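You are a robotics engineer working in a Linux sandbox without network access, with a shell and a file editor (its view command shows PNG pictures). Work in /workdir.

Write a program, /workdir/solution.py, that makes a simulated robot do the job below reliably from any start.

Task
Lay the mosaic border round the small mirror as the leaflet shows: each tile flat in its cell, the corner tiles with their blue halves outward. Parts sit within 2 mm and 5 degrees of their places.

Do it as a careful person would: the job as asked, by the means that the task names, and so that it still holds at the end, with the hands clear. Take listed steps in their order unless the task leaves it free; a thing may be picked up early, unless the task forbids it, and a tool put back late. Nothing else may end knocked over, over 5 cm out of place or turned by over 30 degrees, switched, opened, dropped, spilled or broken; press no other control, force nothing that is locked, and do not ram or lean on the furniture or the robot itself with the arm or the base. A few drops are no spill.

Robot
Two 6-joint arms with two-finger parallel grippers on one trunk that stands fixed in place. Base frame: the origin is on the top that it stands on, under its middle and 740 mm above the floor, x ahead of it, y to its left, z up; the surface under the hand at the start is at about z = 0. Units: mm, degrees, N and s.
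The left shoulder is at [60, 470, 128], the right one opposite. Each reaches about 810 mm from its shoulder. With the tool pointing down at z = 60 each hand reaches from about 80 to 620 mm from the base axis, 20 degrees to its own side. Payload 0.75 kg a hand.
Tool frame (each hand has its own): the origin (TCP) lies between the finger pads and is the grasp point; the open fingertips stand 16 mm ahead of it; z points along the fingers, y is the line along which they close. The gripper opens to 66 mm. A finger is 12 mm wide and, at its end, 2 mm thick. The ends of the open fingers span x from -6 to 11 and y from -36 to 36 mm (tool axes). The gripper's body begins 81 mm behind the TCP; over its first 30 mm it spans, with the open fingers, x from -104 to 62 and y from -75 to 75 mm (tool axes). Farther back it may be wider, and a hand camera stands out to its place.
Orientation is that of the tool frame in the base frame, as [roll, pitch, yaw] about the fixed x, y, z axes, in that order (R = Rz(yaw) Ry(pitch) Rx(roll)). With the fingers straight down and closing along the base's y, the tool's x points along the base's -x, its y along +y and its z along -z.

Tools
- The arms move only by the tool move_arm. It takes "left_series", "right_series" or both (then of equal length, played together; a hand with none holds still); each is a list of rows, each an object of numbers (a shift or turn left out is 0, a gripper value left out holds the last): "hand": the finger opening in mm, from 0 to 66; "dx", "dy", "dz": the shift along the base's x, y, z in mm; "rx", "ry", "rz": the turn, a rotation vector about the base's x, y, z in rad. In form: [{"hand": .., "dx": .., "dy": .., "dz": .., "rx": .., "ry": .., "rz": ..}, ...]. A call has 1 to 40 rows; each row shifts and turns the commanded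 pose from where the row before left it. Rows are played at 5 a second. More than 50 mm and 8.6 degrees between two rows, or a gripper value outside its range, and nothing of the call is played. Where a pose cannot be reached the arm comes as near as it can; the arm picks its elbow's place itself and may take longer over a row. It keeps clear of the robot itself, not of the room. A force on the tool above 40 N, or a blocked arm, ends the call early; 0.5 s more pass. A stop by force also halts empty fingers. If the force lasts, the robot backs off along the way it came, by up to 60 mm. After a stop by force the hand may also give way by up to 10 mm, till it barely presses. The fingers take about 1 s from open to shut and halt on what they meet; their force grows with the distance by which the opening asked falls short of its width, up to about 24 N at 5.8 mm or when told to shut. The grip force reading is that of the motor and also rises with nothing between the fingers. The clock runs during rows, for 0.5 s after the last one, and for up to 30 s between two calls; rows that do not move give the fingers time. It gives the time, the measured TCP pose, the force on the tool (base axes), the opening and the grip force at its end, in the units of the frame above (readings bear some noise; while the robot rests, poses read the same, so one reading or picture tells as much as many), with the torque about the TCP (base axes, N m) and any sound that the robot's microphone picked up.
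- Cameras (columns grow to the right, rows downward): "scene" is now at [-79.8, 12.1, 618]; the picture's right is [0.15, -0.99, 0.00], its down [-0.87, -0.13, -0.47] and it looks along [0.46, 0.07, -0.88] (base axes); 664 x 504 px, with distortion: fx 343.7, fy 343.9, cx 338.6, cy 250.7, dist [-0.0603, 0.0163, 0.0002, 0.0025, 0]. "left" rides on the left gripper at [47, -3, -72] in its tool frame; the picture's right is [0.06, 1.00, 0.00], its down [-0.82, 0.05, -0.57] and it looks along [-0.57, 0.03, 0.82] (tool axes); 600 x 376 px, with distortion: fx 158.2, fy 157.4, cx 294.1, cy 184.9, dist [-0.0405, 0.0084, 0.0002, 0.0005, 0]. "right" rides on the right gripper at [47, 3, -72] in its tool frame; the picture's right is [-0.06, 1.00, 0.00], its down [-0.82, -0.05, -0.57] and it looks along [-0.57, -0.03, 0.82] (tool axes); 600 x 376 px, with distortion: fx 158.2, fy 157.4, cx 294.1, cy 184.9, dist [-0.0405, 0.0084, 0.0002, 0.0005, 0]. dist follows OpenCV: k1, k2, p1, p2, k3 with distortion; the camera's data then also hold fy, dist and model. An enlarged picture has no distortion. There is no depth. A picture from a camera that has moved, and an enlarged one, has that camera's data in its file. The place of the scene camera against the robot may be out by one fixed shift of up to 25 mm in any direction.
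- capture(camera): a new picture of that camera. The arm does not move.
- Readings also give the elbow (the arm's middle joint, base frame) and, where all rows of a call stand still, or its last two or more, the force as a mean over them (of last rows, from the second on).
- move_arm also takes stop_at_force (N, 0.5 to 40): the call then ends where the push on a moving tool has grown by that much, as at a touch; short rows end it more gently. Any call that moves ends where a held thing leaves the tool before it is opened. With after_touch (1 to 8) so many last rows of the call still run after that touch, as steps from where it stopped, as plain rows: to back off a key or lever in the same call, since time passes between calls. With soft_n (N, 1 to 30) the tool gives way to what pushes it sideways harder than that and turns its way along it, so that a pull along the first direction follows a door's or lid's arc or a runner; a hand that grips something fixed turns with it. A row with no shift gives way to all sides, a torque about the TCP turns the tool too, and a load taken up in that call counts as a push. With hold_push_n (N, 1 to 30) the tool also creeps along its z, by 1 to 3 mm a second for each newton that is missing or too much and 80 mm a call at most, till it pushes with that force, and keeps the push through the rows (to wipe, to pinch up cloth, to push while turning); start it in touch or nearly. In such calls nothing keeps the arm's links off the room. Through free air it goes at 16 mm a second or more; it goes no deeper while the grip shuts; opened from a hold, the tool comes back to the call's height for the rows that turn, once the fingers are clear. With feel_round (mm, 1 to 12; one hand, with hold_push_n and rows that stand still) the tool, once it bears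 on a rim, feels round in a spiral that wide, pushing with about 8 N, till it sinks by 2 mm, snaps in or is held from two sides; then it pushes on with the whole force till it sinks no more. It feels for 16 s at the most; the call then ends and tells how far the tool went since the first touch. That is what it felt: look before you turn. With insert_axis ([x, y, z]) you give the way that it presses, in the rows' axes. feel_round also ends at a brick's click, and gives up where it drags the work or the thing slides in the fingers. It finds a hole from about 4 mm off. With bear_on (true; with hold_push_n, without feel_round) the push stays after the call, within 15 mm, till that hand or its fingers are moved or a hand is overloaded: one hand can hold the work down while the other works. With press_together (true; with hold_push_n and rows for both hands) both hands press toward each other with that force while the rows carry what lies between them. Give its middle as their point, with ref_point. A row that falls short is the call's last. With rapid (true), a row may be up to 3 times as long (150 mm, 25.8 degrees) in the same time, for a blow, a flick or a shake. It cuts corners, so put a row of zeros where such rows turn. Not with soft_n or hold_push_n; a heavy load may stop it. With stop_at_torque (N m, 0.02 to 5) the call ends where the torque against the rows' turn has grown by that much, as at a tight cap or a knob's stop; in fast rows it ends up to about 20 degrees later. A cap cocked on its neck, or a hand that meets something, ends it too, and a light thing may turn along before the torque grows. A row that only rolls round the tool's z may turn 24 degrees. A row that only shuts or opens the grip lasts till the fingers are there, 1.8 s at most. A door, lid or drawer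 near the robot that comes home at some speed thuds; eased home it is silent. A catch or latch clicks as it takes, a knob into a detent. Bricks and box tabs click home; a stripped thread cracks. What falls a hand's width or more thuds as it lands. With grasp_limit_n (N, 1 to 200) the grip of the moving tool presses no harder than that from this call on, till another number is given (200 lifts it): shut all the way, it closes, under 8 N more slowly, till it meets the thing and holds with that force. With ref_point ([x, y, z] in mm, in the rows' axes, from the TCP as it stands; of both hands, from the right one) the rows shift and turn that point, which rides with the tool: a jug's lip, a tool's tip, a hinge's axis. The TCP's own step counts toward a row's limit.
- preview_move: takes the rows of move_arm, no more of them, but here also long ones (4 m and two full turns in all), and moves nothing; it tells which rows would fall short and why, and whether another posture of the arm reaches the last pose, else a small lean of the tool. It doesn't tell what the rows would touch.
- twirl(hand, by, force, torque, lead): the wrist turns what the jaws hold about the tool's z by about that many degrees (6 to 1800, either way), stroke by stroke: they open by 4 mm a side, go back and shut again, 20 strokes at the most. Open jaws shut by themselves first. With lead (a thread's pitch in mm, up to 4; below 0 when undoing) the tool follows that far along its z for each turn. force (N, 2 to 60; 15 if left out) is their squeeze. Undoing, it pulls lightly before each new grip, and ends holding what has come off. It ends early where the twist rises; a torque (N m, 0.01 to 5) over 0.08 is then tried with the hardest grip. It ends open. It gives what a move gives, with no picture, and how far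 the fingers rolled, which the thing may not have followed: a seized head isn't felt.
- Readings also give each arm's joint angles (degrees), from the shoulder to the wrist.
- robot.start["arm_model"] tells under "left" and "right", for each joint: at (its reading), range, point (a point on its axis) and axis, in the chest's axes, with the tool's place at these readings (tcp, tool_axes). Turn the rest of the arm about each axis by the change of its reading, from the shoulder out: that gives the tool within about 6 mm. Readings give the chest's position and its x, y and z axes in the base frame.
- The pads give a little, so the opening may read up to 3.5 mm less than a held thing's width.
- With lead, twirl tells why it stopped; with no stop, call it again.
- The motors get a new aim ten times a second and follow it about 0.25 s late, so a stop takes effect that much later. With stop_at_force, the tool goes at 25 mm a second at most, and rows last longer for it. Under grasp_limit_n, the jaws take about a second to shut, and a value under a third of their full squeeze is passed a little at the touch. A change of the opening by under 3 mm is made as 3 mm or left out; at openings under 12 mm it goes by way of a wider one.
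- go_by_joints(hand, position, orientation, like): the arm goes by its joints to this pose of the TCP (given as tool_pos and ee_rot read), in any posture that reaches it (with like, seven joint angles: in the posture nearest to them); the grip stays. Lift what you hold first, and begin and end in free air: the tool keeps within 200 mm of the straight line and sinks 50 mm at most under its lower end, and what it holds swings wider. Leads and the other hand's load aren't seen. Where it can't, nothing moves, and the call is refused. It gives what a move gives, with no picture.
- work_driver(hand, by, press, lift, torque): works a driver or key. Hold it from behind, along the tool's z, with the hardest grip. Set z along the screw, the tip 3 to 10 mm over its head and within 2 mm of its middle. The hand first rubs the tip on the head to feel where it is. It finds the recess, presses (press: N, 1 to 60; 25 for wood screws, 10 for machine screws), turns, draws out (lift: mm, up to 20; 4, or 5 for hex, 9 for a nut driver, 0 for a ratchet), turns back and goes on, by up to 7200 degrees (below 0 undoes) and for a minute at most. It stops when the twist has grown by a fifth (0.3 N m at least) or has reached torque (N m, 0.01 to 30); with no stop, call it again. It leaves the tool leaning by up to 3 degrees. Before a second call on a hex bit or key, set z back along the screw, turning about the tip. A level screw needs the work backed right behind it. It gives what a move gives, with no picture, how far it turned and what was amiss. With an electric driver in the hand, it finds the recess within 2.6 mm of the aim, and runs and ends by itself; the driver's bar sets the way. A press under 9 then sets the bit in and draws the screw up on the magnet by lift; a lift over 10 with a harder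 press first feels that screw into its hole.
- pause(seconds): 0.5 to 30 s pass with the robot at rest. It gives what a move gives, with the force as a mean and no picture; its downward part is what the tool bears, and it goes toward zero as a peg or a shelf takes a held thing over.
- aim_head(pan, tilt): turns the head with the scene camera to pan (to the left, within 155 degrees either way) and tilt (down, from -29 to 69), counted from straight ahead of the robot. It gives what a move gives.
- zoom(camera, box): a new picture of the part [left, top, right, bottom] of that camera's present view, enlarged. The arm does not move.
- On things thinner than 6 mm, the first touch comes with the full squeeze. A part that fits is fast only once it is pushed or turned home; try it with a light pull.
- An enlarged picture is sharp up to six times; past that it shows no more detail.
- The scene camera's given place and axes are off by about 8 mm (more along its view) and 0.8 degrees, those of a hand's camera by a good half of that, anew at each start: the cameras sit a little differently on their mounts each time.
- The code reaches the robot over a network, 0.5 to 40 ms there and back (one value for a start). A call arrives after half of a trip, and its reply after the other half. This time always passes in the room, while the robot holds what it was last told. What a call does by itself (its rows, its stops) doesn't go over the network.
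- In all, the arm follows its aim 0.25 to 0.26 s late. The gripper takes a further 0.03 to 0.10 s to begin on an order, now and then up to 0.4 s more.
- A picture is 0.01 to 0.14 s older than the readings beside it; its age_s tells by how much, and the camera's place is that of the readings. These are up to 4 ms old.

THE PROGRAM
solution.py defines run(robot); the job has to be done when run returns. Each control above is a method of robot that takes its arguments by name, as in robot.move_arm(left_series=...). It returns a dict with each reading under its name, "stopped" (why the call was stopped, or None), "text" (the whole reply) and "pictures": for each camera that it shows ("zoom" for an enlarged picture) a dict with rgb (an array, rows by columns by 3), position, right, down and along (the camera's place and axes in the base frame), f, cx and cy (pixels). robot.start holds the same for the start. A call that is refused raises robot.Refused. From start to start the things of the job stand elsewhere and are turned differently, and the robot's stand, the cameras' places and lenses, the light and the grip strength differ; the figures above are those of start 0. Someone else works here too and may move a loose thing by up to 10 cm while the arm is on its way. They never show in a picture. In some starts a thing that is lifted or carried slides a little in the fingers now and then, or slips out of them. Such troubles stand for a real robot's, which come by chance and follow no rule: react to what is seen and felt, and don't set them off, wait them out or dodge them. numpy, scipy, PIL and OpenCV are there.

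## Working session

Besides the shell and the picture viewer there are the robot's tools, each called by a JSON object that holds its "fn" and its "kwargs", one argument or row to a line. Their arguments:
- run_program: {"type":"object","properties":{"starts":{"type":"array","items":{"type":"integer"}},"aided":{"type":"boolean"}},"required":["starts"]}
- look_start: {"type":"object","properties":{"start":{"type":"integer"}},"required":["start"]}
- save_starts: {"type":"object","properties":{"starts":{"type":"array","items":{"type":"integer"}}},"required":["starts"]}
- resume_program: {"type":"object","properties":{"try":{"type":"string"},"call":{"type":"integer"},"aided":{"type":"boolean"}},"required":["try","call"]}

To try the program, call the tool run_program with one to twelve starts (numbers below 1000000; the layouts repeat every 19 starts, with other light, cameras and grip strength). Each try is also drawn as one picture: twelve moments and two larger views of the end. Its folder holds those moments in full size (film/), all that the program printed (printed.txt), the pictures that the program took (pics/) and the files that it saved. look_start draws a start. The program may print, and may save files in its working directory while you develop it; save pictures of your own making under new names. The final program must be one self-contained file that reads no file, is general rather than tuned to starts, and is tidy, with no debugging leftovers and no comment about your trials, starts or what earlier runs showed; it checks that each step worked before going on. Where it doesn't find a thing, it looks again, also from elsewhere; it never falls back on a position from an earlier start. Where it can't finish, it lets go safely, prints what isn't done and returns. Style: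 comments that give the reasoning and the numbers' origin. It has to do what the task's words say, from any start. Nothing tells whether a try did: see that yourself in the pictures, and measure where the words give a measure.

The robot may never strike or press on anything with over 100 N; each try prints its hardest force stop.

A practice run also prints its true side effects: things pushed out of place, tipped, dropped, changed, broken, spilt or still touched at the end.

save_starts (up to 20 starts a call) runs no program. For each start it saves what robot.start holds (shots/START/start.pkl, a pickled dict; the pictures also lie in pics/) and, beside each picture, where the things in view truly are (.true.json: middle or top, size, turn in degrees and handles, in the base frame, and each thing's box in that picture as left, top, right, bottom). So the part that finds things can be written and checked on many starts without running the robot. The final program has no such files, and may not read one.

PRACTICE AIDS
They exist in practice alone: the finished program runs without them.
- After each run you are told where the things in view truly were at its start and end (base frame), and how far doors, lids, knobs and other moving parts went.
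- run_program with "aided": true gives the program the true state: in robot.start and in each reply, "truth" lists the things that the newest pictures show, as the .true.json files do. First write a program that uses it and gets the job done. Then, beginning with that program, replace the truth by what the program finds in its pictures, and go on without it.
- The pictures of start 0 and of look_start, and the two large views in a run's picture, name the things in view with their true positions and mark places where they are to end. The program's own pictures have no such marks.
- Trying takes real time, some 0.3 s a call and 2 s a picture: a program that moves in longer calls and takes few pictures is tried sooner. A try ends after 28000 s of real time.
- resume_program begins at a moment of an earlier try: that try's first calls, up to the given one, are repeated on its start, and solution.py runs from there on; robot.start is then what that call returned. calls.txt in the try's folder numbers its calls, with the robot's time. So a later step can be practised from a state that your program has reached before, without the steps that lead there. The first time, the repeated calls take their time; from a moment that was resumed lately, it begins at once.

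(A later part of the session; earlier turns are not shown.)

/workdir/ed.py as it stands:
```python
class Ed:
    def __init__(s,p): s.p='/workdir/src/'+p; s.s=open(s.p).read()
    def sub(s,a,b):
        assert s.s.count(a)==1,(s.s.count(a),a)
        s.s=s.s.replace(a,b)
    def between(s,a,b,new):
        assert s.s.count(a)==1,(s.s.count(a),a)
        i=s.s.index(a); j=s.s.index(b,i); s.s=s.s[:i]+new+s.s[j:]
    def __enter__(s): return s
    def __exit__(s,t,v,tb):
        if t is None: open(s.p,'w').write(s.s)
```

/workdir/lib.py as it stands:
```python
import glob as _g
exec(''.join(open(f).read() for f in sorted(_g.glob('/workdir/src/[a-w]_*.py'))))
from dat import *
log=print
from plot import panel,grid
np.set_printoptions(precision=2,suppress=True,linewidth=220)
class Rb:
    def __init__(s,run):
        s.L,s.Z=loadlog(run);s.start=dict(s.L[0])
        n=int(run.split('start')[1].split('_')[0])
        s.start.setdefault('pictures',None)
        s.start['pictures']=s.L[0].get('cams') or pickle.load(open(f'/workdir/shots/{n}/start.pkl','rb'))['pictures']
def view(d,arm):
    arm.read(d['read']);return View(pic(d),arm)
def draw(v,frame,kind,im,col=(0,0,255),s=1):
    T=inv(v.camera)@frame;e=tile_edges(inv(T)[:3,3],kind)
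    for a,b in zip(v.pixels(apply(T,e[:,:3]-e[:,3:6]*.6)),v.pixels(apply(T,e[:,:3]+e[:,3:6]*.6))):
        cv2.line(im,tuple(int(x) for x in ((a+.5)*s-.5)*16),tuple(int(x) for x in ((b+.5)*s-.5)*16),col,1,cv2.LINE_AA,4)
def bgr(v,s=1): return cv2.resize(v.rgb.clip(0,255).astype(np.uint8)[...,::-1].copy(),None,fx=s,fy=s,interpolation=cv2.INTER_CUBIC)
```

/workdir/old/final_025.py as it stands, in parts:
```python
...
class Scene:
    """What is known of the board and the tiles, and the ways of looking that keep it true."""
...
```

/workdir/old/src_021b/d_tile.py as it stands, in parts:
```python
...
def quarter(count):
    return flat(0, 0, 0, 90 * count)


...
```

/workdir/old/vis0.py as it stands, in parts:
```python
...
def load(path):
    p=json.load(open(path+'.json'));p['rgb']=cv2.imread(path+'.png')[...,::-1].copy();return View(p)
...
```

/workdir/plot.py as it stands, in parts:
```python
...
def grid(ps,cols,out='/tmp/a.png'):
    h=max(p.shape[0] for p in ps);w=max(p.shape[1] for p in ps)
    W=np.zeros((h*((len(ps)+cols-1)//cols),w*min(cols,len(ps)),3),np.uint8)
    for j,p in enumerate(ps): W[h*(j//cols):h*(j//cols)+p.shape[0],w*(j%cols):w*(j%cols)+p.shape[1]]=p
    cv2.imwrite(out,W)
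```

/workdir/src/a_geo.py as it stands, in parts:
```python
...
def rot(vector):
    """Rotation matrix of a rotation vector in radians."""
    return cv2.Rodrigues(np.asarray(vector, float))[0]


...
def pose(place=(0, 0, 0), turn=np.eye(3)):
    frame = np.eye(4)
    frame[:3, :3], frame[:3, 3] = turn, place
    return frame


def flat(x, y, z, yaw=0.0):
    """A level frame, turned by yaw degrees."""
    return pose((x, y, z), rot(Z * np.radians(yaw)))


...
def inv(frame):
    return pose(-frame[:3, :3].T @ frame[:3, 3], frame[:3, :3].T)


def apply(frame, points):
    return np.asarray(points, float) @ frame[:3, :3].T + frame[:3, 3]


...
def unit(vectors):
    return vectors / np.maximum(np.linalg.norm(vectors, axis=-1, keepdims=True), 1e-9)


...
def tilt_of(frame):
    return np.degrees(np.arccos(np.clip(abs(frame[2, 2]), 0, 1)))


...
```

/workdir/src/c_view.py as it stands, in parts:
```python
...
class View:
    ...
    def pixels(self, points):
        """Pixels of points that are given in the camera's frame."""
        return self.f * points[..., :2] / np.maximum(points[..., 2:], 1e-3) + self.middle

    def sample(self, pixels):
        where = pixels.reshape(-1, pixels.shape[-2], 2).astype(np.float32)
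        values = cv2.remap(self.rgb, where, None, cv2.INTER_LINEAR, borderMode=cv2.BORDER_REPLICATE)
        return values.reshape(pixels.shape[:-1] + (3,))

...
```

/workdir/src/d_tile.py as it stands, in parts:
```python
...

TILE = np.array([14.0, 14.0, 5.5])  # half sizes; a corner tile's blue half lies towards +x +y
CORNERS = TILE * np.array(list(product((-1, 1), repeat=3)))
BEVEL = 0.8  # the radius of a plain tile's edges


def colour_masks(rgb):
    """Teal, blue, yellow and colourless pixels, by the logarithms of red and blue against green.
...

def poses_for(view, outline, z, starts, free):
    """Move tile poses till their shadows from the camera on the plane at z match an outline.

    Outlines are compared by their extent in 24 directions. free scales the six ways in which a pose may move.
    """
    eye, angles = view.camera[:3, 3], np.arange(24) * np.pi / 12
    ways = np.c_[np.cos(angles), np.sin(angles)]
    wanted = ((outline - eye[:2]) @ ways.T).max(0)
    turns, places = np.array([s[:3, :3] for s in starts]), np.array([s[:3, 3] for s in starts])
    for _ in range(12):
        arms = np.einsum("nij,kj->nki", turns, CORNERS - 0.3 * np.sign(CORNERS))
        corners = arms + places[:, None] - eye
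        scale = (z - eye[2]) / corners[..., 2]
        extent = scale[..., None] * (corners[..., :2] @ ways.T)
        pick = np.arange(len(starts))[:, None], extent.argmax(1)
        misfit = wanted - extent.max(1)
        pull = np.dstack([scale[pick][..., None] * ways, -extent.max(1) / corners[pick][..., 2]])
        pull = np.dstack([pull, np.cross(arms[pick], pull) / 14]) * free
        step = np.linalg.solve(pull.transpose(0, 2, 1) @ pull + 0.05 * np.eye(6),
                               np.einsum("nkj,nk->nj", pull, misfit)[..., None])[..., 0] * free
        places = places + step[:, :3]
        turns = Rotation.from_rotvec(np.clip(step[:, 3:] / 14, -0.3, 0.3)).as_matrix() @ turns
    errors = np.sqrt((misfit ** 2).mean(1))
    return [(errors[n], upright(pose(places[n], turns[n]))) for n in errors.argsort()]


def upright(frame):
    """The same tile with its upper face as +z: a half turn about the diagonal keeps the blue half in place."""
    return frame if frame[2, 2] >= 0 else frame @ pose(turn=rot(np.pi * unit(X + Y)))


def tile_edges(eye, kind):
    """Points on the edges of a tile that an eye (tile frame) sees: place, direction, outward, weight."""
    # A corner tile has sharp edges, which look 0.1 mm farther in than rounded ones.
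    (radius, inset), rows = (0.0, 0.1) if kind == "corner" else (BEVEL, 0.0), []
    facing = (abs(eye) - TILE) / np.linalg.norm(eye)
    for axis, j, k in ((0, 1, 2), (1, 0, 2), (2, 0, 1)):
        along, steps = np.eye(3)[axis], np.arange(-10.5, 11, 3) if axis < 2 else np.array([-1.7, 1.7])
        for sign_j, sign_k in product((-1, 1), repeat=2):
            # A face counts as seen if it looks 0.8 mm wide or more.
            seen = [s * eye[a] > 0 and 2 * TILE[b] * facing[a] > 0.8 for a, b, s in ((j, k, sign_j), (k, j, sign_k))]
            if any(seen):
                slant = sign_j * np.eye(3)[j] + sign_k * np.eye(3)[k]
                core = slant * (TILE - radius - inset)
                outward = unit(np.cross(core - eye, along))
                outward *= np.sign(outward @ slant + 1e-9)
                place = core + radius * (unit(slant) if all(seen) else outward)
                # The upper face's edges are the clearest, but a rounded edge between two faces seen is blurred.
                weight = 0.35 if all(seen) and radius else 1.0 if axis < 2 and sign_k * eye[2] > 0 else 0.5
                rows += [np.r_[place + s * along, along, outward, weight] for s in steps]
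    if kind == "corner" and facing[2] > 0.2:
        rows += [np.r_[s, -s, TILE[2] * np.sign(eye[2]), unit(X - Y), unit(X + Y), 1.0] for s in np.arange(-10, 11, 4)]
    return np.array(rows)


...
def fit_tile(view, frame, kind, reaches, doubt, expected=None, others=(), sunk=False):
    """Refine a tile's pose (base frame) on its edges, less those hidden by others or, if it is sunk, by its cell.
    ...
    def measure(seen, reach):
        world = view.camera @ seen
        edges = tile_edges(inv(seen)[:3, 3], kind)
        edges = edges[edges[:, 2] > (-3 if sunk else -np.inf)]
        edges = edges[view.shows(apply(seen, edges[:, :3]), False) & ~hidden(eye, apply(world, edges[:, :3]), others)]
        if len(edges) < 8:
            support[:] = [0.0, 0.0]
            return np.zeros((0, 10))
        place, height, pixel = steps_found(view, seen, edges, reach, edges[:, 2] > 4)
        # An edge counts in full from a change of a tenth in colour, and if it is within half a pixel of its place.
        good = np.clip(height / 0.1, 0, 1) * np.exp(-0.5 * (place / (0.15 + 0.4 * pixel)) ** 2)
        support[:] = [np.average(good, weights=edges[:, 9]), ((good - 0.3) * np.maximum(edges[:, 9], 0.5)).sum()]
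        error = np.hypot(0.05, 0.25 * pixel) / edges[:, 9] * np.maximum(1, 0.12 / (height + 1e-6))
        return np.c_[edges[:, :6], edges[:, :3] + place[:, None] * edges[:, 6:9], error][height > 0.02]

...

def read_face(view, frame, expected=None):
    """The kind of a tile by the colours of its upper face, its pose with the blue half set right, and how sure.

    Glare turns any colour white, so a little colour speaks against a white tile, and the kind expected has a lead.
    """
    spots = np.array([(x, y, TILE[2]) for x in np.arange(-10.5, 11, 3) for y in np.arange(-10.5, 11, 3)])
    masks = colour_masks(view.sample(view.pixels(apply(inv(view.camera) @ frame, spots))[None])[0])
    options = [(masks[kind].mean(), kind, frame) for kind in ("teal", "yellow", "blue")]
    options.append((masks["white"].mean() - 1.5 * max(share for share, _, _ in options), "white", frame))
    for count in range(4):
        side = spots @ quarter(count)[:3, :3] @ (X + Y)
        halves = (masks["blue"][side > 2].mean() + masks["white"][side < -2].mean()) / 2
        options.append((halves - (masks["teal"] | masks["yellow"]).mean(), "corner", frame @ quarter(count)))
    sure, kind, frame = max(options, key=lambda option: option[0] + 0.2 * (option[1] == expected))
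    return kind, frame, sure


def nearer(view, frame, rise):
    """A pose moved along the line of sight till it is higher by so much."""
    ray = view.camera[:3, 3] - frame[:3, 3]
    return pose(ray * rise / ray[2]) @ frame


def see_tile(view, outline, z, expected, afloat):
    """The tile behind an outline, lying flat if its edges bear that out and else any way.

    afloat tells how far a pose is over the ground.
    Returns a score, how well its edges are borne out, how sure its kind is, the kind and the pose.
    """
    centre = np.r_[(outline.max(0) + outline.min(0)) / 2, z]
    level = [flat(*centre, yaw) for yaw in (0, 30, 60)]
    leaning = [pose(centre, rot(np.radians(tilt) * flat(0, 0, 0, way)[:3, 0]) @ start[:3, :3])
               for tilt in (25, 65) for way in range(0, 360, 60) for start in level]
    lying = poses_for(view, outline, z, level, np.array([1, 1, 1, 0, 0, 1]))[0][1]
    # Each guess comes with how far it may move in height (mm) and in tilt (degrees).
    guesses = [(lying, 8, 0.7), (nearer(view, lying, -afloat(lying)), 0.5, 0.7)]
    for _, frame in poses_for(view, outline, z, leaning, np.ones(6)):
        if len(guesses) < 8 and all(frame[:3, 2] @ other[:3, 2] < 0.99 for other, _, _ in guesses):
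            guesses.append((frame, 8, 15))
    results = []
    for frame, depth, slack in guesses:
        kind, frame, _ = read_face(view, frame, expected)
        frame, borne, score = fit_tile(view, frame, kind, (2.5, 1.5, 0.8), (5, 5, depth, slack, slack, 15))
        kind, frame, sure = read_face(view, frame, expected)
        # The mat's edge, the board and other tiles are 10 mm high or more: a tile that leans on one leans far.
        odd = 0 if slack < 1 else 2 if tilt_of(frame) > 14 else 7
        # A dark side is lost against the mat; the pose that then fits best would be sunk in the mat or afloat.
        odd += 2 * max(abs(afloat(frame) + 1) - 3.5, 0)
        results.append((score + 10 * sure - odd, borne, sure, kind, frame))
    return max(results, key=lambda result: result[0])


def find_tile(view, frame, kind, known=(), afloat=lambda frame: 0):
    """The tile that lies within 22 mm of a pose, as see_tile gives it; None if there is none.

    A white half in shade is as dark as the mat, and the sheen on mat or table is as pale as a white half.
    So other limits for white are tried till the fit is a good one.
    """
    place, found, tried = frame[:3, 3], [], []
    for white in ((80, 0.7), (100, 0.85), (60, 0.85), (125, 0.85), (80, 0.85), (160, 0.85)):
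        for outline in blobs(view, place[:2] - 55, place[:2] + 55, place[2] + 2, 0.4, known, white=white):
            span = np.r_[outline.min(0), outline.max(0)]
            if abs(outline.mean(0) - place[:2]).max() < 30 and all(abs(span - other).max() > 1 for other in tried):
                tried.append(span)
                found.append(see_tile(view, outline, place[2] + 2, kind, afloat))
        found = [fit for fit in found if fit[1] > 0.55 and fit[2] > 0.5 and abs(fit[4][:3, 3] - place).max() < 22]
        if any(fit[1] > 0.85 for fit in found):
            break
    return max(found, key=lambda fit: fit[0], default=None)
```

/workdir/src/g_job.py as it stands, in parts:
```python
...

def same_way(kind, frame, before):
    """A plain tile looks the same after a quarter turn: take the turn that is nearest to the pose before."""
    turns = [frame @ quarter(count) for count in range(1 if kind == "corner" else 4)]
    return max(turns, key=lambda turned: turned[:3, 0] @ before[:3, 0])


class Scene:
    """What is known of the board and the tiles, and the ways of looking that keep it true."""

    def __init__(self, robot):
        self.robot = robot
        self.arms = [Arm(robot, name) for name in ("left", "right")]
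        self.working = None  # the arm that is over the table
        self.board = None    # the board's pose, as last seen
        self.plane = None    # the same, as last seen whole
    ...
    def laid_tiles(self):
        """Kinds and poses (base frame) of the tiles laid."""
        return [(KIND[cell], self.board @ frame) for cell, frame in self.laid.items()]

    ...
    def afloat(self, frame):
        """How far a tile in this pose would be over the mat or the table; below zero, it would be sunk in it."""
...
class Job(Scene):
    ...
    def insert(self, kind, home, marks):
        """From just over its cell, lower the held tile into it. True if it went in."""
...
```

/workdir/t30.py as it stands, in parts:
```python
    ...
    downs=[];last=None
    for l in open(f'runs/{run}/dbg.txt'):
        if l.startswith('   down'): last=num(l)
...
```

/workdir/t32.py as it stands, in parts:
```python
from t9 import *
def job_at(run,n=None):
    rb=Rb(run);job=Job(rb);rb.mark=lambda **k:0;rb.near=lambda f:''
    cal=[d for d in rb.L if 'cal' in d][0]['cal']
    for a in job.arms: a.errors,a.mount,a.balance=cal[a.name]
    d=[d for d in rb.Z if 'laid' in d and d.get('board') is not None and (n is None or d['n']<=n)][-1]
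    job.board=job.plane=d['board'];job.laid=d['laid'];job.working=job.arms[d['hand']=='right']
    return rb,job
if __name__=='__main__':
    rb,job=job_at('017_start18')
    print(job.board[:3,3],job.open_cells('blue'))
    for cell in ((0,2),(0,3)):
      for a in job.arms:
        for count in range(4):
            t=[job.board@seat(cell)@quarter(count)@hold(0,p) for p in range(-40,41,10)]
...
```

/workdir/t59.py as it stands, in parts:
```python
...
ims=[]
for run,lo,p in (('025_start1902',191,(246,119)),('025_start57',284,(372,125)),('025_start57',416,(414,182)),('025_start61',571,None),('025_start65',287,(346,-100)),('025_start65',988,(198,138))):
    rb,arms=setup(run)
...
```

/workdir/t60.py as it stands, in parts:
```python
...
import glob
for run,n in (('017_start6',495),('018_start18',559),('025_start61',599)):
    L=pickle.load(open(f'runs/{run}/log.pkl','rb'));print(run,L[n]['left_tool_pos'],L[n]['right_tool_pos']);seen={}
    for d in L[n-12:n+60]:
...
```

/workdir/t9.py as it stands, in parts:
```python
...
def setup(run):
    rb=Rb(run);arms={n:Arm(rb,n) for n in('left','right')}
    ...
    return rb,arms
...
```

View /tmp/a.png

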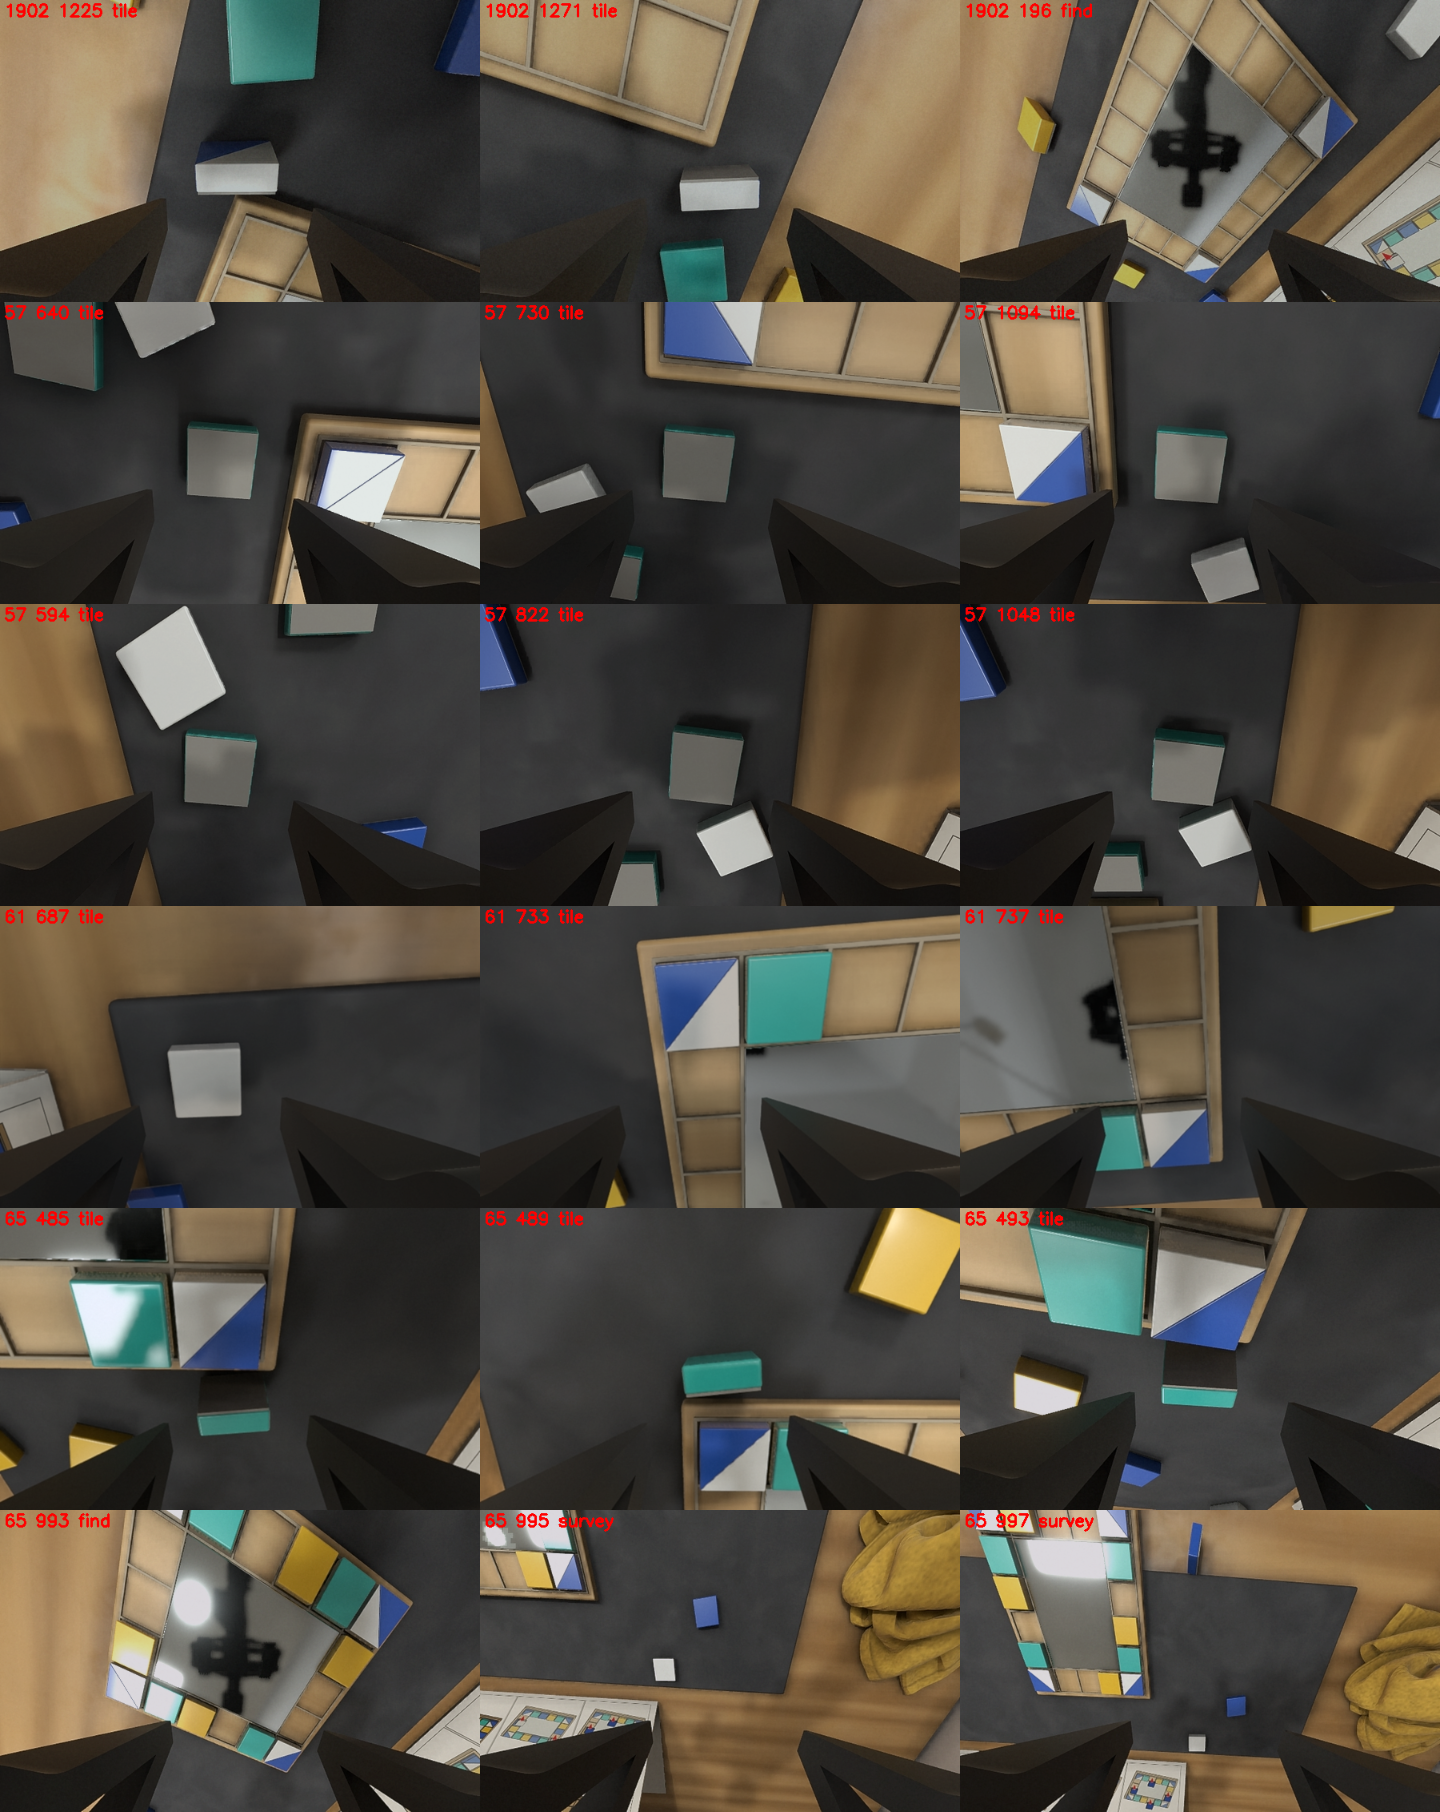

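```bash
cd /workdir && sed -n 395,470p runs/025_start61/dbg.txt | cut -c1-170; cat > t62.py <<'E'
from t9 import *
rb,arms=setup('025_start61')
ims=[]
for d in rb.Z:
    if d['n']>560 and d['n']<760 and d['kind'] in('survey','find','tile','held'):
        v=view(d,arms[d['hand']]);p=v.pixels(apply(inv(v.camera),np.array([[202,74,16.]])))[0]
        if 30<p[0]<570 and 30<p[1]<340 or d['kind']=='held':
            im=bgr(v);cv2.circle(im,(int(p[0]),int(p[1])),40,(0,0,255));cv2.putText(im,'%d %s'%(d['n'],d['kind']),(5,20),0,.7,(0,0,255),2);ims.append(cv2.resize(im,(480,302)))
grid(ims[:9],3)
E
python3 t62.py
```

```text
   check (1, 0) [2.46 0.63 0.78] yaw 0.1 tilt 4.7 True True TRUE teal d 2 tilt 6 z [22.0, 36.0]
   PERCHED (1, 0) TRUE teal d 5 tilt 6 z [22.0, 36.0]
teal [273.22  57.16  27.55] call 551
  plan left 0.1 True tool yaw -90 tilt 0
   again [273.96  59.38  28.27] yaw 179.9 tilt 1.9 borne 0.51
   tile teal [273.94  53.46  28.52] yaw 89.8 tilt 2.4 borne 0.93 sure 1.00 TRUE teal d 1 tilt 6 z [22.0, 36.0]
   again [273.88  53.33  28.58] yaw 179.9 tilt 4.2 borne 0.90
   gripped 26.8 off [-0.69  0.11 -1.09]
   held [ 2.73  0.13 16.33] change [-0.13  0.01 -0.25] [ 0.25 -0.14  0.21] borne 0.82 open 26.8
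  lay (1, 0) 1
DROPPED at [273.44  66.77  78.38] over rim -22 laid 7 call 564
TROUBLE the held thing left the tool call 564
   board [335.57   9.9   24.16] -90.1 0.1 (281, 304)
  mat [336.   9.] [648. 240.] 90.0 top 9.7
  loose blue [336. 231.] 3.0 TRUE blue d 2 tilt 0 z [10.0, 21.0]
  loose blue [265. 273.] 2.0 TRUE blue d 3 tilt 0 z [10.0, 21.0]
  loose blue [ 451. -212.] 3.0 TRUE blue d 3 tilt 0 z [10.0, 21.0]
  loose blue [ 241. -301.] 2.0 TRUE yellow d 205 tilt 0 z [10.0, 21.0]
  loose teal [267.  62.] 2.5 TRUE teal d 5 tilt 19 z [22.0, 45.0]
  loose white [406. 164.] 3.0 TRUE white d 2 tilt 0 z [10.0, 21.0]
  loose white [ 420. -284.] 2.0 TRUE blue d 75 tilt 0 z [10.0, 21.0]
  loose white [304. -76.] 0.7 TRUE two-colour d 31 tilt 0 z [22.0, 33.0]
  loose yellow [365. 310.] 3.0 TRUE yellow d 3 tilt 0 z [10.0, 21.0]
  loose yellow [ 363. -135.] 4.0 TRUE yellow d 3 tilt 0 z [10.0, 21.0]
  loose yellow [217. 138.] 1.4 TRUE yellow d 3 tilt 0 z [10.0, 21.0]
  loose yellow [154. 100.] 1.7 TRUE yellow d 71 tilt 0 z [10.0, 21.0]
teal [267.13  62.25  29.16] call 583
  plan right 15.6 True tool yaw -140 tilt 0
   tile teal [265.39  58.59  31.18] yaw 39.5 tilt 19.1 borne 0.83 sure 0.73 TRUE teal d 2 tilt 19 z [22.0, 45.0]
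  plan right 8.3 False tool yaw 41 tilt 15
   tile teal [266.57  59.34  32.01] yaw 40.4 tilt 19.7 borne 0.95 sure 1.00 TRUE teal d 2 tilt 19 z [22.0, 45.0]
   again [266.92  59.27  32.57] yaw 40.1 tilt 18.5 borne 0.86
   gripped 26.8 off [-0.24  0.18  0.37]
   held [ 2.02  0.   15.03] change [ 0.21  0.   -0.45] [ 0.07 -0.07 -0.04] borne 0.82 open 26.8
  set down at [189.    30.     5.21] 0.0
DROPPED at [190.88  32.55  50.38] over rim 61 laid 7 call 599
TROUBLE the held thing left the tool call 599
   board [335.6   10.13  24.3 ] -90.1 0.2 (289, 317)
  mat [336.   9.] [240. 648.] 0.0 top 9.9
  loose blue [ 450. -212.] 8.0 TRUE blue d 3 tilt 0 z [10.0, 21.0]
  loose blue [ 241. -301.] 4.9 TRUE yellow d 204 tilt 0 z [10.0, 21.0]
  loose blue [336. 231.] 8.6 TRUE blue d 2 tilt 0 z [10.0, 21.0]
  loose blue [265. 274.] 5.9 TRUE blue d 3 tilt 0 z [10.0, 21.0]
  loose corner [ 537. -261.] 0.2 TRUE blue d 99 tilt 0 z [10.0, 21.0]
  loose white [ 419. -284.] 7.0 TRUE blue d 75 tilt 0 z [10.0, 21.0]
  loose white [406. 164.] 9.0 TRUE white d 2 tilt 0 z [10.0, 21.0]
  loose white [273.  -3.] 0.6 TRUE teal d 36 tilt 0 z [22.0, 33.0]
  loose white [303. -76.] 0.6 TRUE two-colour d 31 tilt 0 z [22.0, 33.0]
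  loose white [202.  74.] 1.1 TRUE teal d 39 tilt 6 z [57.0, 72.0]
  loose white [314.  82.] 0.2 TRUE two-colour d 41 tilt 0 z [22.0, 33.0]
  loose yellow [ 361. -131.] 9.0 TRUE yellow d 4 tilt 0 z [10.0, 21.0]
  loose yellow [366. 310.] 7.0 TRUE yellow d 3 tilt 0 z [10.0, 21.0]
  loose yellow [217. 137.] 6.4 TRUE yellow d 3 tilt 0 z [10.0, 21.0]
  loose yellow [154. 112.] 2.8 TRUE yellow d 66 tilt 0 z [10.0, 21.0]
   board [335.62   9.67  23.83] -90.0 0.1 (289, 303)
  mat [336.   9.] [648. 240.] 90.0 top 9.4
  loose blue [336. 231.] 8.8 TRUE blue d 3 tilt 0 z [10.0, 21.0]
  loose blue [265. 273.] 7.0 TRUE blue d 3 tilt 0 z [10.0, 21.0]
  loose blue [ 451. -212.] 8.0 TRUE blue d 3 tilt 0 z [10.0, 21.0]
  loose blue [ 241. -301.] 6.5 TRUE yellow d 204 tilt 0 z [10.0, 21.0]
  loose white [406. 164.] 7.0 TRUE white d 2 tilt 0 z [10.0, 21.0]
  loose white [ 420. -284.] 6.0 TRUE blue d 75 tilt 0 z [10.0, 21.0]
  loose white [201.  75.] 0.7 TRUE teal d 40 tilt 6 z [57.0, 72.0]
  loose white [302. -74.] 0.4 TRUE two-colour d 29 tilt 0 z [22.0, 33.0]
  loose yellow [365. 311.] 8.0 TRUE yellow d 3 tilt 0 z [10.0, 21.0]
  loose yellow [ 362. -136.] 8.0 TRUE yellow d 2 tilt 0 z [10.0, 21.0]
  loose yellow [218. 138.] 4.5 TRUE yellow d 3 tilt 0 z [10.0, 21.0]
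  loose yellow [154. 101.] 2.1 TRUE yellow d 71 tilt 0 z [10.0, 21.0]
teal [ 419.94 -284.36   14.83] call 685
  plan right 0.2 True tool yaw 90 tilt 0
   tile white [ 421.14 -282.15   16.49] yaw 89.0 tilt 1.1 borne 0.97 sure 1.00 TRUE blue d 73 tilt 0 z [10.0, 21.0]
TROUBLE the tile is of another kind call 688
   board [335.48   9.89  24.28] -90.1 0.3 (259, 281)
  mat [336.   9.] [648. 240.] 90.0 top 9.9
  loose blue [ 451. -213.] 8.0 TRUE blue d 3 tilt 0 z [10.0, 21.0]
  loose blue [ 241. -301.] 4.8 TRUE yellow d 204 tilt 0 z [10.0, 21.0]
```

View /tmp/a.png

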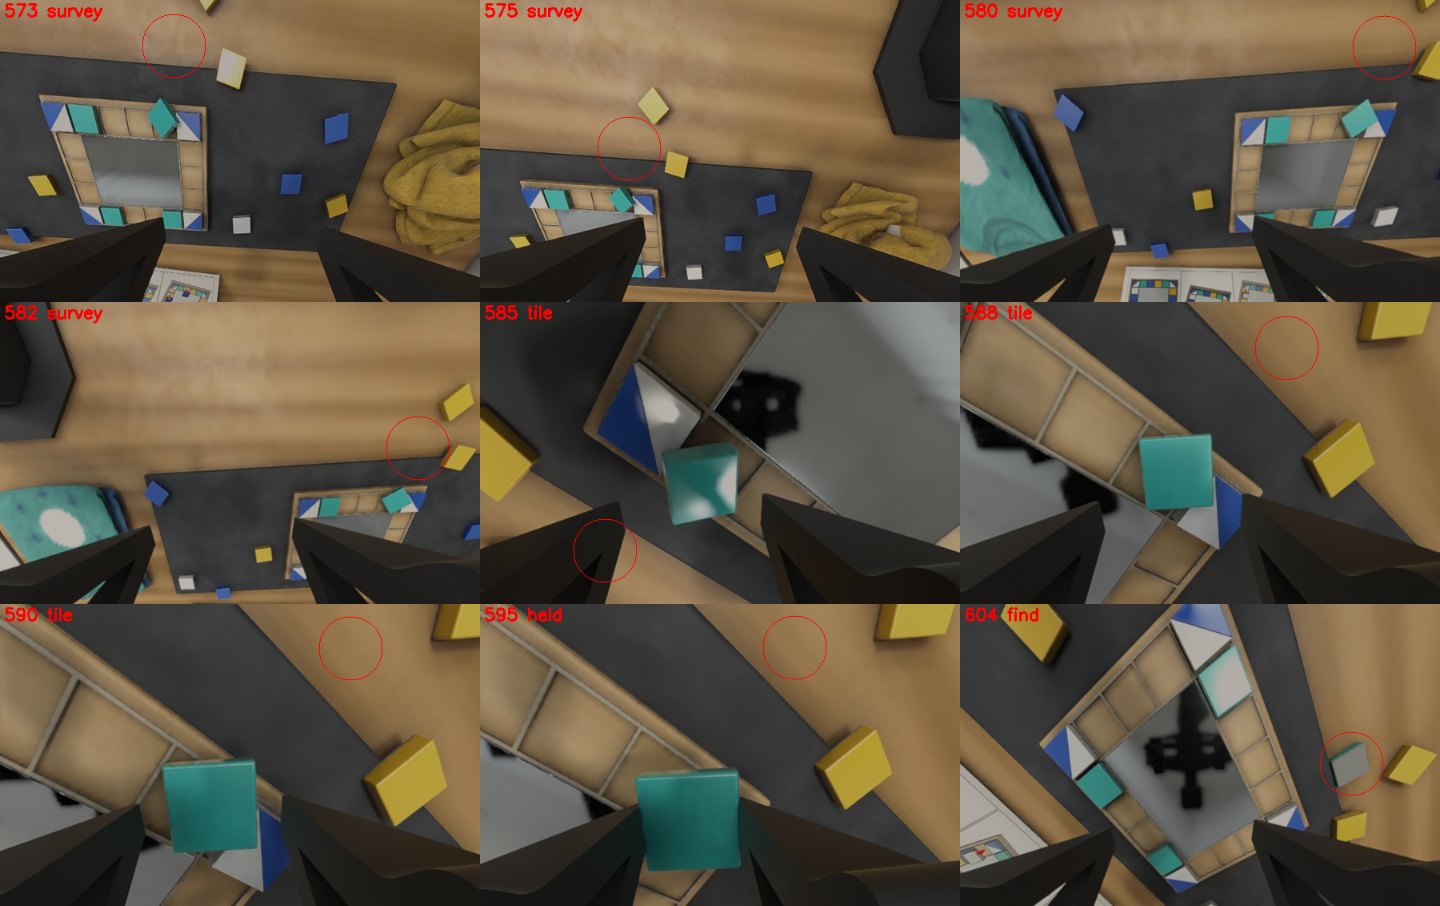

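```bash
cd /workdir
sed -n 1,94p src/b_arm.py; grep -n "DOWN\b" src/a_geo.py src/b_arm.py | head -3
```

```text
# -------------------------------------------------------------------------------------------------------------- Arms

# The tool pointing straight down, fingers closing along y, hand camera on the -x side.
DOWN = pose(turn=np.diag([-1.0, 1.0, -1.0]))
# The outline of the gripper's body where it begins, and the corner of a fingertip that the camera sees (tool frame).
BODY = np.array([(x, side * y, -81) for side in (-1, 1)
                 for x, y in ((-104, 0), (-104, 40), (-50, 65), (0, 70), (62, 50), (62, 0))])
TIP = np.array([8.0, 0.0, 16.0])


def as_row(step):
    return dict(zip(("dx", "dy", "dz", "rx", "ry", "rz"), step.tolist()))


class Arm:
    """One arm, steered in joint angles (degrees) so that each joint's friction can be allowed for."""

    JOINTS = [0, 1, 3, 4, 5, 6]  # the third of the seven readings is a joint that this arm lacks

    def __init__(self, robot, name):
        self.robot, self.name = robot, name
        self.side = 1 if name == "left" else -1
        model, chest = robot.start["arm_model"][name], np.array(robot.start["chest position"])
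        self.at = np.array(model["at"])[self.JOINTS]
        self.points = np.array(model["point"])[self.JOINTS] + chest
        self.axes = unit(np.array(model["axis"])[self.JOINTS])
        self.home = pose(model["tcp"] + chest, Rotation.from_matrix(np.array(model["tool_axes"]).T).as_matrix())
        self.shoulder = self.points[1]
        self.arm_length = np.linalg.norm(np.diff(self.points[[1, 2, 4]], axis=0), axis=1).sum()
        self.hand_length = np.linalg.norm(self.home[:3, 3] - self.points[4])
        self.aim, self.lost = None, True  # the commanded pose, and whether it is known only roughly
        self.read(robot.start)
        picture = robot.start["pictures"][name]
        axes = Rotation.from_matrix(np.array([picture["right"], picture["down"], picture["along"]]).T).as_matrix()
        self.given_mount = self.mount = inv(self.pose) @ pose(picture["position"], axes)
        self.errors = np.zeros(8)              # see bent
        self.balance = np.ones(3, np.float32)  # the camera's colour gains

    def chain(self, q):
        """Tool pose for these angles, with the joints' axes and a point on each."""
        frame, axes, points = np.eye(4), np.empty((6, 3)), np.empty((6, 3))
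        for i, angle in enumerate(np.radians(q - self.at)):
            axes[i], points[i] = frame[:3, :3] @ self.axes[i], apply(frame, self.points[i])
            turn = rot(self.axes[i] * angle)
            frame = frame @ pose(self.points[i] - turn @ self.points[i], turn)
        return frame @ self.home, axes, points

    def fk(self, q):
        return self.chain(q)[0]

    def bent(self, q):
        """How far the joints truly stand from their readings: a fixed part, and a sag of shoulder and elbow.

        The sag goes with the links' levers, counted from their values over the middle of the mat (0.8 and 0.9).
        """
        upper, fore = np.radians([q[1], q[1] + q[2]])
        sag = [0, (np.sin(upper) + np.sin(fore)) / 2 - 0.8, np.sin(fore) - 0.9, 0, 0, 0]
        return self.errors[:6] + sag * self.errors[[6, 6, 7, 7, 7, 7]]

    def tool(self, q):
        """The true pose of the tool at these readings."""
        return self.fk(q + self.bent(q))

    def jacobian(self, q):
        """Tool pose, and its motion (mm, rad; base axes) for one degree of each joint."""
        frame, axes, points = self.chain(q)
        return frame, np.radians(np.vstack([np.cross(axes, frame[:3, 3] - points).T, axes.T]))

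    def ik(self, goal, q=None):
        """Angles at which the motors read this tool pose, near q or else with the elbow up; None if out of reach."""
        out = goal[:3, 3] - self.hand_length * goal[:3, 2] - self.shoulder
        if np.linalg.norm(out) > self.arm_length - 3:
            return None
        fresh = q is None
        if fresh:
            swing = np.degrees(np.arctan2(-self.side * out[1], out[0]))
            q = np.array([swing, 10, 90, 0, 80, swing + self.side * yaw_of(goal @ DOWN)])
        for _ in range(25):
            frame, jac = self.jacobian(q)
            step = np.linalg.solve(jac, offset(frame, goal))
            q = q + step * min(1.0, 20 / max(abs(step).max(), 1e-9))
            if abs(step).max() < 0.02:
                return np.r_[q[:5], wrap(q[5])] if fresh else q
        return None

    def solve(self, goal, near=None):
        """Readings at which the tool truly has this pose."""
        q = self.ik(goal, near)
        return None if q is None else q - self.bent(q - self.bent(q))

    def room(self, q):
        """By about how many degrees these readings stay within what the arm may safely do; 4 mm count as one."""
src/b_arm.py:6:DOWN = pose(turn=np.diag([-1.0, 1.0, -1.0]))
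src/b_arm.py:79:            q = np.array([swing, 10, 90, 0, 80, swing + self.side * yaw_of(goal @ DOWN)])
```

View /workdir/start0/pics/000_scene.png

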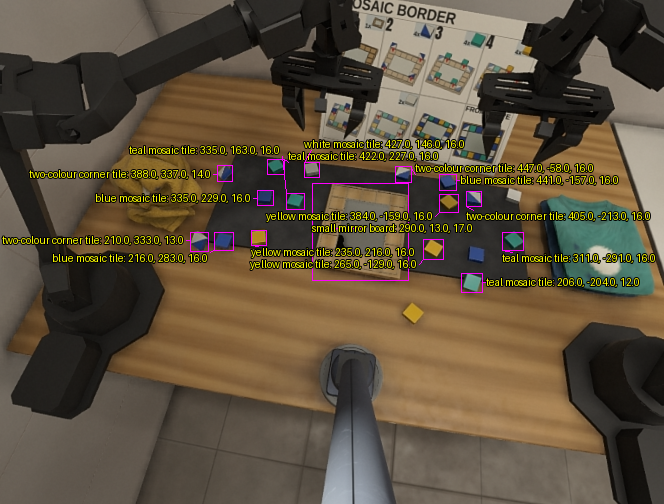

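```bash
cd /workdir && cat > /tmp/e1.py <<'E'
from ed import Ed
with Ed('d_tile.py') as e:
    e.sub('''TILE = np.array([14.0, 14.0, 5.5])  # half sizes; a corner tile's blue half lies towards +x +y
''','''TILE = np.array([14.0, 14.0, 5.5])  # half sizes; the face looks along +z, and a blue half lies towards +x +y
''')
    e.sub('''BEVEL = 0.8  # the radius of a plain tile's edges
''','''BEVEL = 0.8  # the radius of a plain tile's edges
OVER = pose(turn=rot(np.pi * unit(X + Y)))  # turns a tile over
''')
    e.sub('''def poses_for(view, outline, z, starts, free):''','''def poses_for(view, outline, z, starts, free, shape=CORNERS):''')
    e.sub('''turns, CORNERS - 0.3 * np.sign(CORNERS))''','''turns, shape - 0.3 * np.sign(shape))''')
    e.between('''    return [(errors[n], upright(''','''def tile_edges''','''    return [(errors[n], pose(places[n], turns[n])) for n in errors.argsort()]


def same_way(kind, frame, before):
    """A plain tile looks the same after a quarter turn: take the turn that is nearest to the pose before."""
    turns = [frame @ quarter(count) for count in range(1 if kind == "corner" else 4)]
    return max(turns, key=lambda turned: turned[:3, 0] @ before[:3, 0])


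def same_box(frame, before):
    """Of the eight poses that give a tile the same outline, the one that is nearest to the pose before."""
    return same_way(None, frame if frame[:3, 2] @ before[:3, 2] >= 0 else frame @ OVER, before)


''')
    e.sub('''    if kind == "corner" and facing[2] > 0.2:
        rows += [np.r_[s, -s, TILE[2] * np.sign(eye[2]), unit''','''    if kind == "corner" and facing[2] > 0.2 and eye[2] > 0:
        rows += [np.r_[s, -s, TILE[2], unit''')
    e.sub('''        edges = tile_edges(inv(seen)[:3, 3], kind)
''','''        own = inv(seen)[:3, 3]
        edges = tile_edges(own, kind)
''')
    e.sub('''edges[:, 2] > 4)''','''edges[:, 2] * np.sign(own[2]) > 4)''')
    e.between('''def read_face(''','''    options = [(masks[kind]''','''def colours_at(view, frame, spots):
    return view.sample(view.pixels(apply(inv(view.camera) @ frame, spots))[None])[0]


def read_face(view, frame, expected=None):
    """The kind of a tile by the colours of its face, its pose with the blue half set right, and how sure.

    Glare turns any colour white, so a little colour speaks against a white tile, and the kind expected has a lead.
    """
    masks = colour_masks(colours_at(view, frame, FACE))
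''')
    e.sub('''side = spots @ quarter''','''side = FACE @ quarter''')
    e.sub('''OVER = pose(''','''FACE = np.array([(x, y, TILE[2]) for x in np.arange(-10.5, 11, 3) for y in np.arange(-10.5, 11, 3)])
OVER = pose(''')
    e.sub('''def nearer(view''','''def read_fallen(view, frame, expected):
    """As read_face, for a tile that may stand on edge or lie face down: its sides have its colour, its back is grey."""
    eye = apply(inv(frame), view.camera[:3, 3])
    slant = np.maximum(abs(eye) - TILE, 0) / np.linalg.norm(eye)
    shares = [colour_masks(colours_at(view, frame, np.insert(FACE[:, :2] * (1, 0.3), axis, side, axis=1)))
              ["white" if expected == "corner" else expected].mean() for axis, side in enumerate(14 * np.sign(eye[:2]))]
    # Sides that hardly show don't speak against it.
    sides = np.average(shares + [1], weights=np.r_[slant[:2], 0.04])
    # A large face tells nothing when it is seen edge-on, nor a white one that is turned away from the light.
    if slant[2] < 0.15 or expected == "white" and tilt_of(frame) > 45:
        return expected, frame, sides
    shown = frame if eye[2] > 0 else frame @ OVER
    kind, turned, sure = read_face(view, shown, expected)
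    # In green, a back has 90 to 120 and a white face about 160.
    if kind == "white" and sides > 0.5 and np.median(colours_at(view, shown, FACE)[:, 1]) < 130:
        return expected, shown @ OVER, min(sure, sides)
    return kind, turned, sure


def nearer(view''')
    e.between('''def see_tile(''','''        # The mat's edge, the board and other''','''def see_tile(view, outline, before, expected, afloat, fallen):
    """The tile behind an outline, lying flat if its edges bear that out and else any way.

    before is its pose as known so far, and afloat tells how far a pose is over the ground.
    Returns a score, how well its edges are borne out, how sure its kind is, the kind and the pose.
    """
    z, read, sliding = before[2, 3] + 2, read_fallen if fallen else read_face, np.array([1, 1, 1, 0, 0, 1])
    centre = np.r_[(outline.max(0) + outline.min(0)) / 2, z]
    level = [flat(*centre, yaw) for yaw in (0, 30, 60)]
    leaning = [pose(centre, rot(np.radians(tilt) * flat(0, 0, 0, way)[:3, 0]) @ start[:3, :3])
               for tilt in (25, 65) for way in range(0, 360, 60) for start in level]
    rests = [poses_for(view, outline, z, level, sliding)[0][1]]
    if fallen:
        # Of a tile that stands on edge, the upper side may be all that stands out from the mat.
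        standing = [flat(*centre, yaw) @ pose(turn=rot(X * np.pi / 2)) for yaw in range(0, 180, 30)]
        rests += [poses_for(view, outline, z, standing, sliding, shape)[0][1]
                  for shape in (CORNERS, CORNERS[CORNERS[:, 1] > 0])]
    # Each guess comes with how far it may move in height (mm) and in tilt (degrees).
    guesses = [(frame, 8, 0.7) for frame in rests] + [(nearer(view, frame, -afloat(frame)), 0.5, 0.7) for frame in rests]
    for _, frame in poses_for(view, outline, z, leaning, np.ones(6)):
        if len(guesses) < 2 * len(rests) + 6 and all(abs(frame[:3, 2] @ other[:3, 2]) < 0.99 for other, _, _ in guesses):
            guesses.append((frame, 8, 15))
    results = []
    for frame, depth, slack in guesses:
        kind, frame, _ = read(view, same_box(frame, before), expected)
        upward = np.arange(3) == abs(frame[2, :3]).argmax()
        doubt = np.r_[np.where(upward, depth, 5), np.where(upward, 15, slack)]
        frame, borne, score = fit_tile(view, frame, kind, (2.5, 1.5, 0.8), doubt)
        kind, frame, sure = read(view, same_box(frame, before), expected)
''')
    e.sub('''known=(), afloat=lambda frame: 0):''','''known=(), afloat=lambda frame: 0, fallen=False):''')
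    e.sub('''see_tile(view, outline, place[2] + 2, kind, afloat)''','''see_tile(view, outline, frame, kind, afloat, fallen)''')
with Ed('g_job.py') as e:
    e.between('''def same_way(''','''class Scene''','')
E
PYTHONPATH=.:$PYTHONPATH python3 /tmp/e1.py; cat > t63.py <<'E'
from t32 import *
import re
def truths(run):
    L=pickle.load(open(f'runs/{run}/log.pkl','rb'));out=[]
    for d in L:
        for t in d.get('truth') or []:
            if 'tile' in t['name'] and t['tilt']>60: out.append((d['n'],t))
    return out
def mat_of(run,job):
    m=re.search(r'mat \[ *([-\d.]+) +([-\d.]+)\] \[ *([-\d.]+) +([-\d.]+)\] ([-\d.]+) top ([-\d.]+)',open(f'runs/{run}/dbg.txt').read());v=list(map(float,m.groups()))
    job.mat,job.mat_size=flat(v[0],v[1],v[5],v[4]),np.array(v[2:4])/2
if __name__=='__main__':
  ims=[]
  for run,lo,hi,p,kind in (('025_start1902',191,9999,(246,119),'corner'),('025_start57',284,9999,(372,125),'teal'),('025_start57',416,9999,(414,182),'teal'),('025_start61',599,9999,(202,74),'teal'),('025_start65',287,720,(346,-100),'teal'),('025_start65',988,9999,(198,138),'blue')):
    rb,job=job_at(run,lo);mat_of(run,job)
    for d in [d for d in rb.Z if lo<d['n']<hi and d['kind']=='tile' and np.linalg.norm(d['frame'][:2,3]-p)<35][:6]:
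        v=view(d,job.arms[d['hand']=='right']);job.board=d['board'];job.laid=d['laid']
        f=find_tile(v,d['frame'],kind,job.laid_tiles(),job.afloat,True)
        print(run,d['n'],kind,p,'prior',d['frame'][:3,3],'->',f and ('%.1f b%.2f s%.2f %s'%f[:4],f[4][:3,3],f[4][:3,2]))
        im=bgr(v)
        if f: draw(v,f[4],f[3],im)
        cv2.putText(im,'%s %d'%(run[9:],d['n']),(130,110),0,.5,(0,0,255),1);ims.append(im[90:300,120:440])
  grid(ims,5)
E
python3 t63.py
```

```text
025_start1902 1225 corner (246, 119) prior [241.54 112.14  16.31] -> ('36.7 b0.94 s0.84 corner', array([239.42, 118.87,  24.91]), array([-0.33,  0.95,  0.  ]))
025_start1902 1271 corner (246, 119) prior [241.43 112.42  16.24] -> ('28.6 b0.79 s1.00 corner', array([238.97, 119.65,  24.31]), array([-0.33,  0.94, -0.03]))
025_start57 640 teal (372, 125) prior [368.59 124.8   14.33] -> ('18.2 b0.96 s1.00 teal', array([368.78, 125.37,  13.41]), array([ 0.01, -0.  , -1.  ]))
025_start57 730 teal (372, 125) prior [368.27 122.92  14.31] -> ('17.8 b0.77 s1.00 white', array([370.03, 127.79,  12.41]), array([-0.01,  0.34,  0.94]))
025_start57 1094 teal (372, 125) prior [368.89 124.81  14.14] -> ('19.0 b0.79 s1.00 white', array([371.9 , 124.97,  12.55]), array([ 0.35, -0.01,  0.94]))
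025_start57 594 teal (414, 182) prior [411.98 180.76  14.34] -> ('18.4 b0.79 s1.00 white', array([412.08, 184.37,  12.65]), array([0.1 , 0.34, 0.94]))
025_start57 822 teal (414, 182) prior [411.62 181.24  14.37] -> ('18.3 b0.56 s1.00 white', array([413.03, 186.18,  19.64]), array([0.18, 0.98, 0.01]))
025_start57 1048 teal (414, 182) prior [411.43 181.53  14.25] -> ('21.9 b0.67 s1.00 white', array([412.66, 184.66,  23.63]), array([0.19, 0.98, 0.02]))
025_start57 1366 teal (414, 182) prior [411.25 181.03  14.58] -> ('21.1 b0.79 s1.00 white', array([412.2 , 185.68,  13.66]), array([0.04, 0.33, 0.94]))
025_start61 877 teal (202, 74) prior [201.74  74.46  15.06] -> ('29.4 b0.87 s1.00 white', array([201.39,  76.7 ,   2.38]), array([-0.,  0.,  1.]))
025_start61 1012 teal (202, 74) prior [201.77  74.69  15.23] -> ('29.7 b0.88 s1.00 white', array([201.19,  78.59,   3.79]), array([ 0.01, -0.  ,  1.  ]))
025_start65 485 teal (346, -100) prior [344.19 -91.31  14.23] -> ('20.4 b0.62 s0.98 teal', array([342.85, -97.33,  21.38]), array([ 0.19, -0.98, -0.03]))
025_start65 489 teal (346, -100) prior [344.19 -91.31  14.23] -> ('31.3 b0.94 s1.00 teal', array([342.66, -96.42,  22.43]), array([ 0.13, -0.99,  0.  ]))
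025_start65 493 teal (346, -100) prior [342.66 -96.45  22.05] -> ('22.1 b0.64 s0.73 corner', array([342.55, -98.41,  21.17]), array([-0.14,  0.99, -0.03]))
025_start65 526 teal (346, -100) prior [343.13 -92.39  14.06] -> ('31.8 b0.95 s1.00 teal', array([343.  , -96.48,  22.16]), array([ 0.13, -0.99, -0.  ]))
025_start65 529 teal (346, -100) prior [342.96 -96.37  21.09] -> ('22.3 b0.64 s0.75 corner', array([342.9 , -99.43,  20.3 ]), array([-0.14,  0.99, -0.03]))
025_start65 534 teal (346, -100) prior [342.96 -96.37  21.09] -> ('26.2 b0.80 s0.95 teal', array([341.94, -97.8 ,  21.71]), array([ 0.03, -1.  , -0.02]))
```

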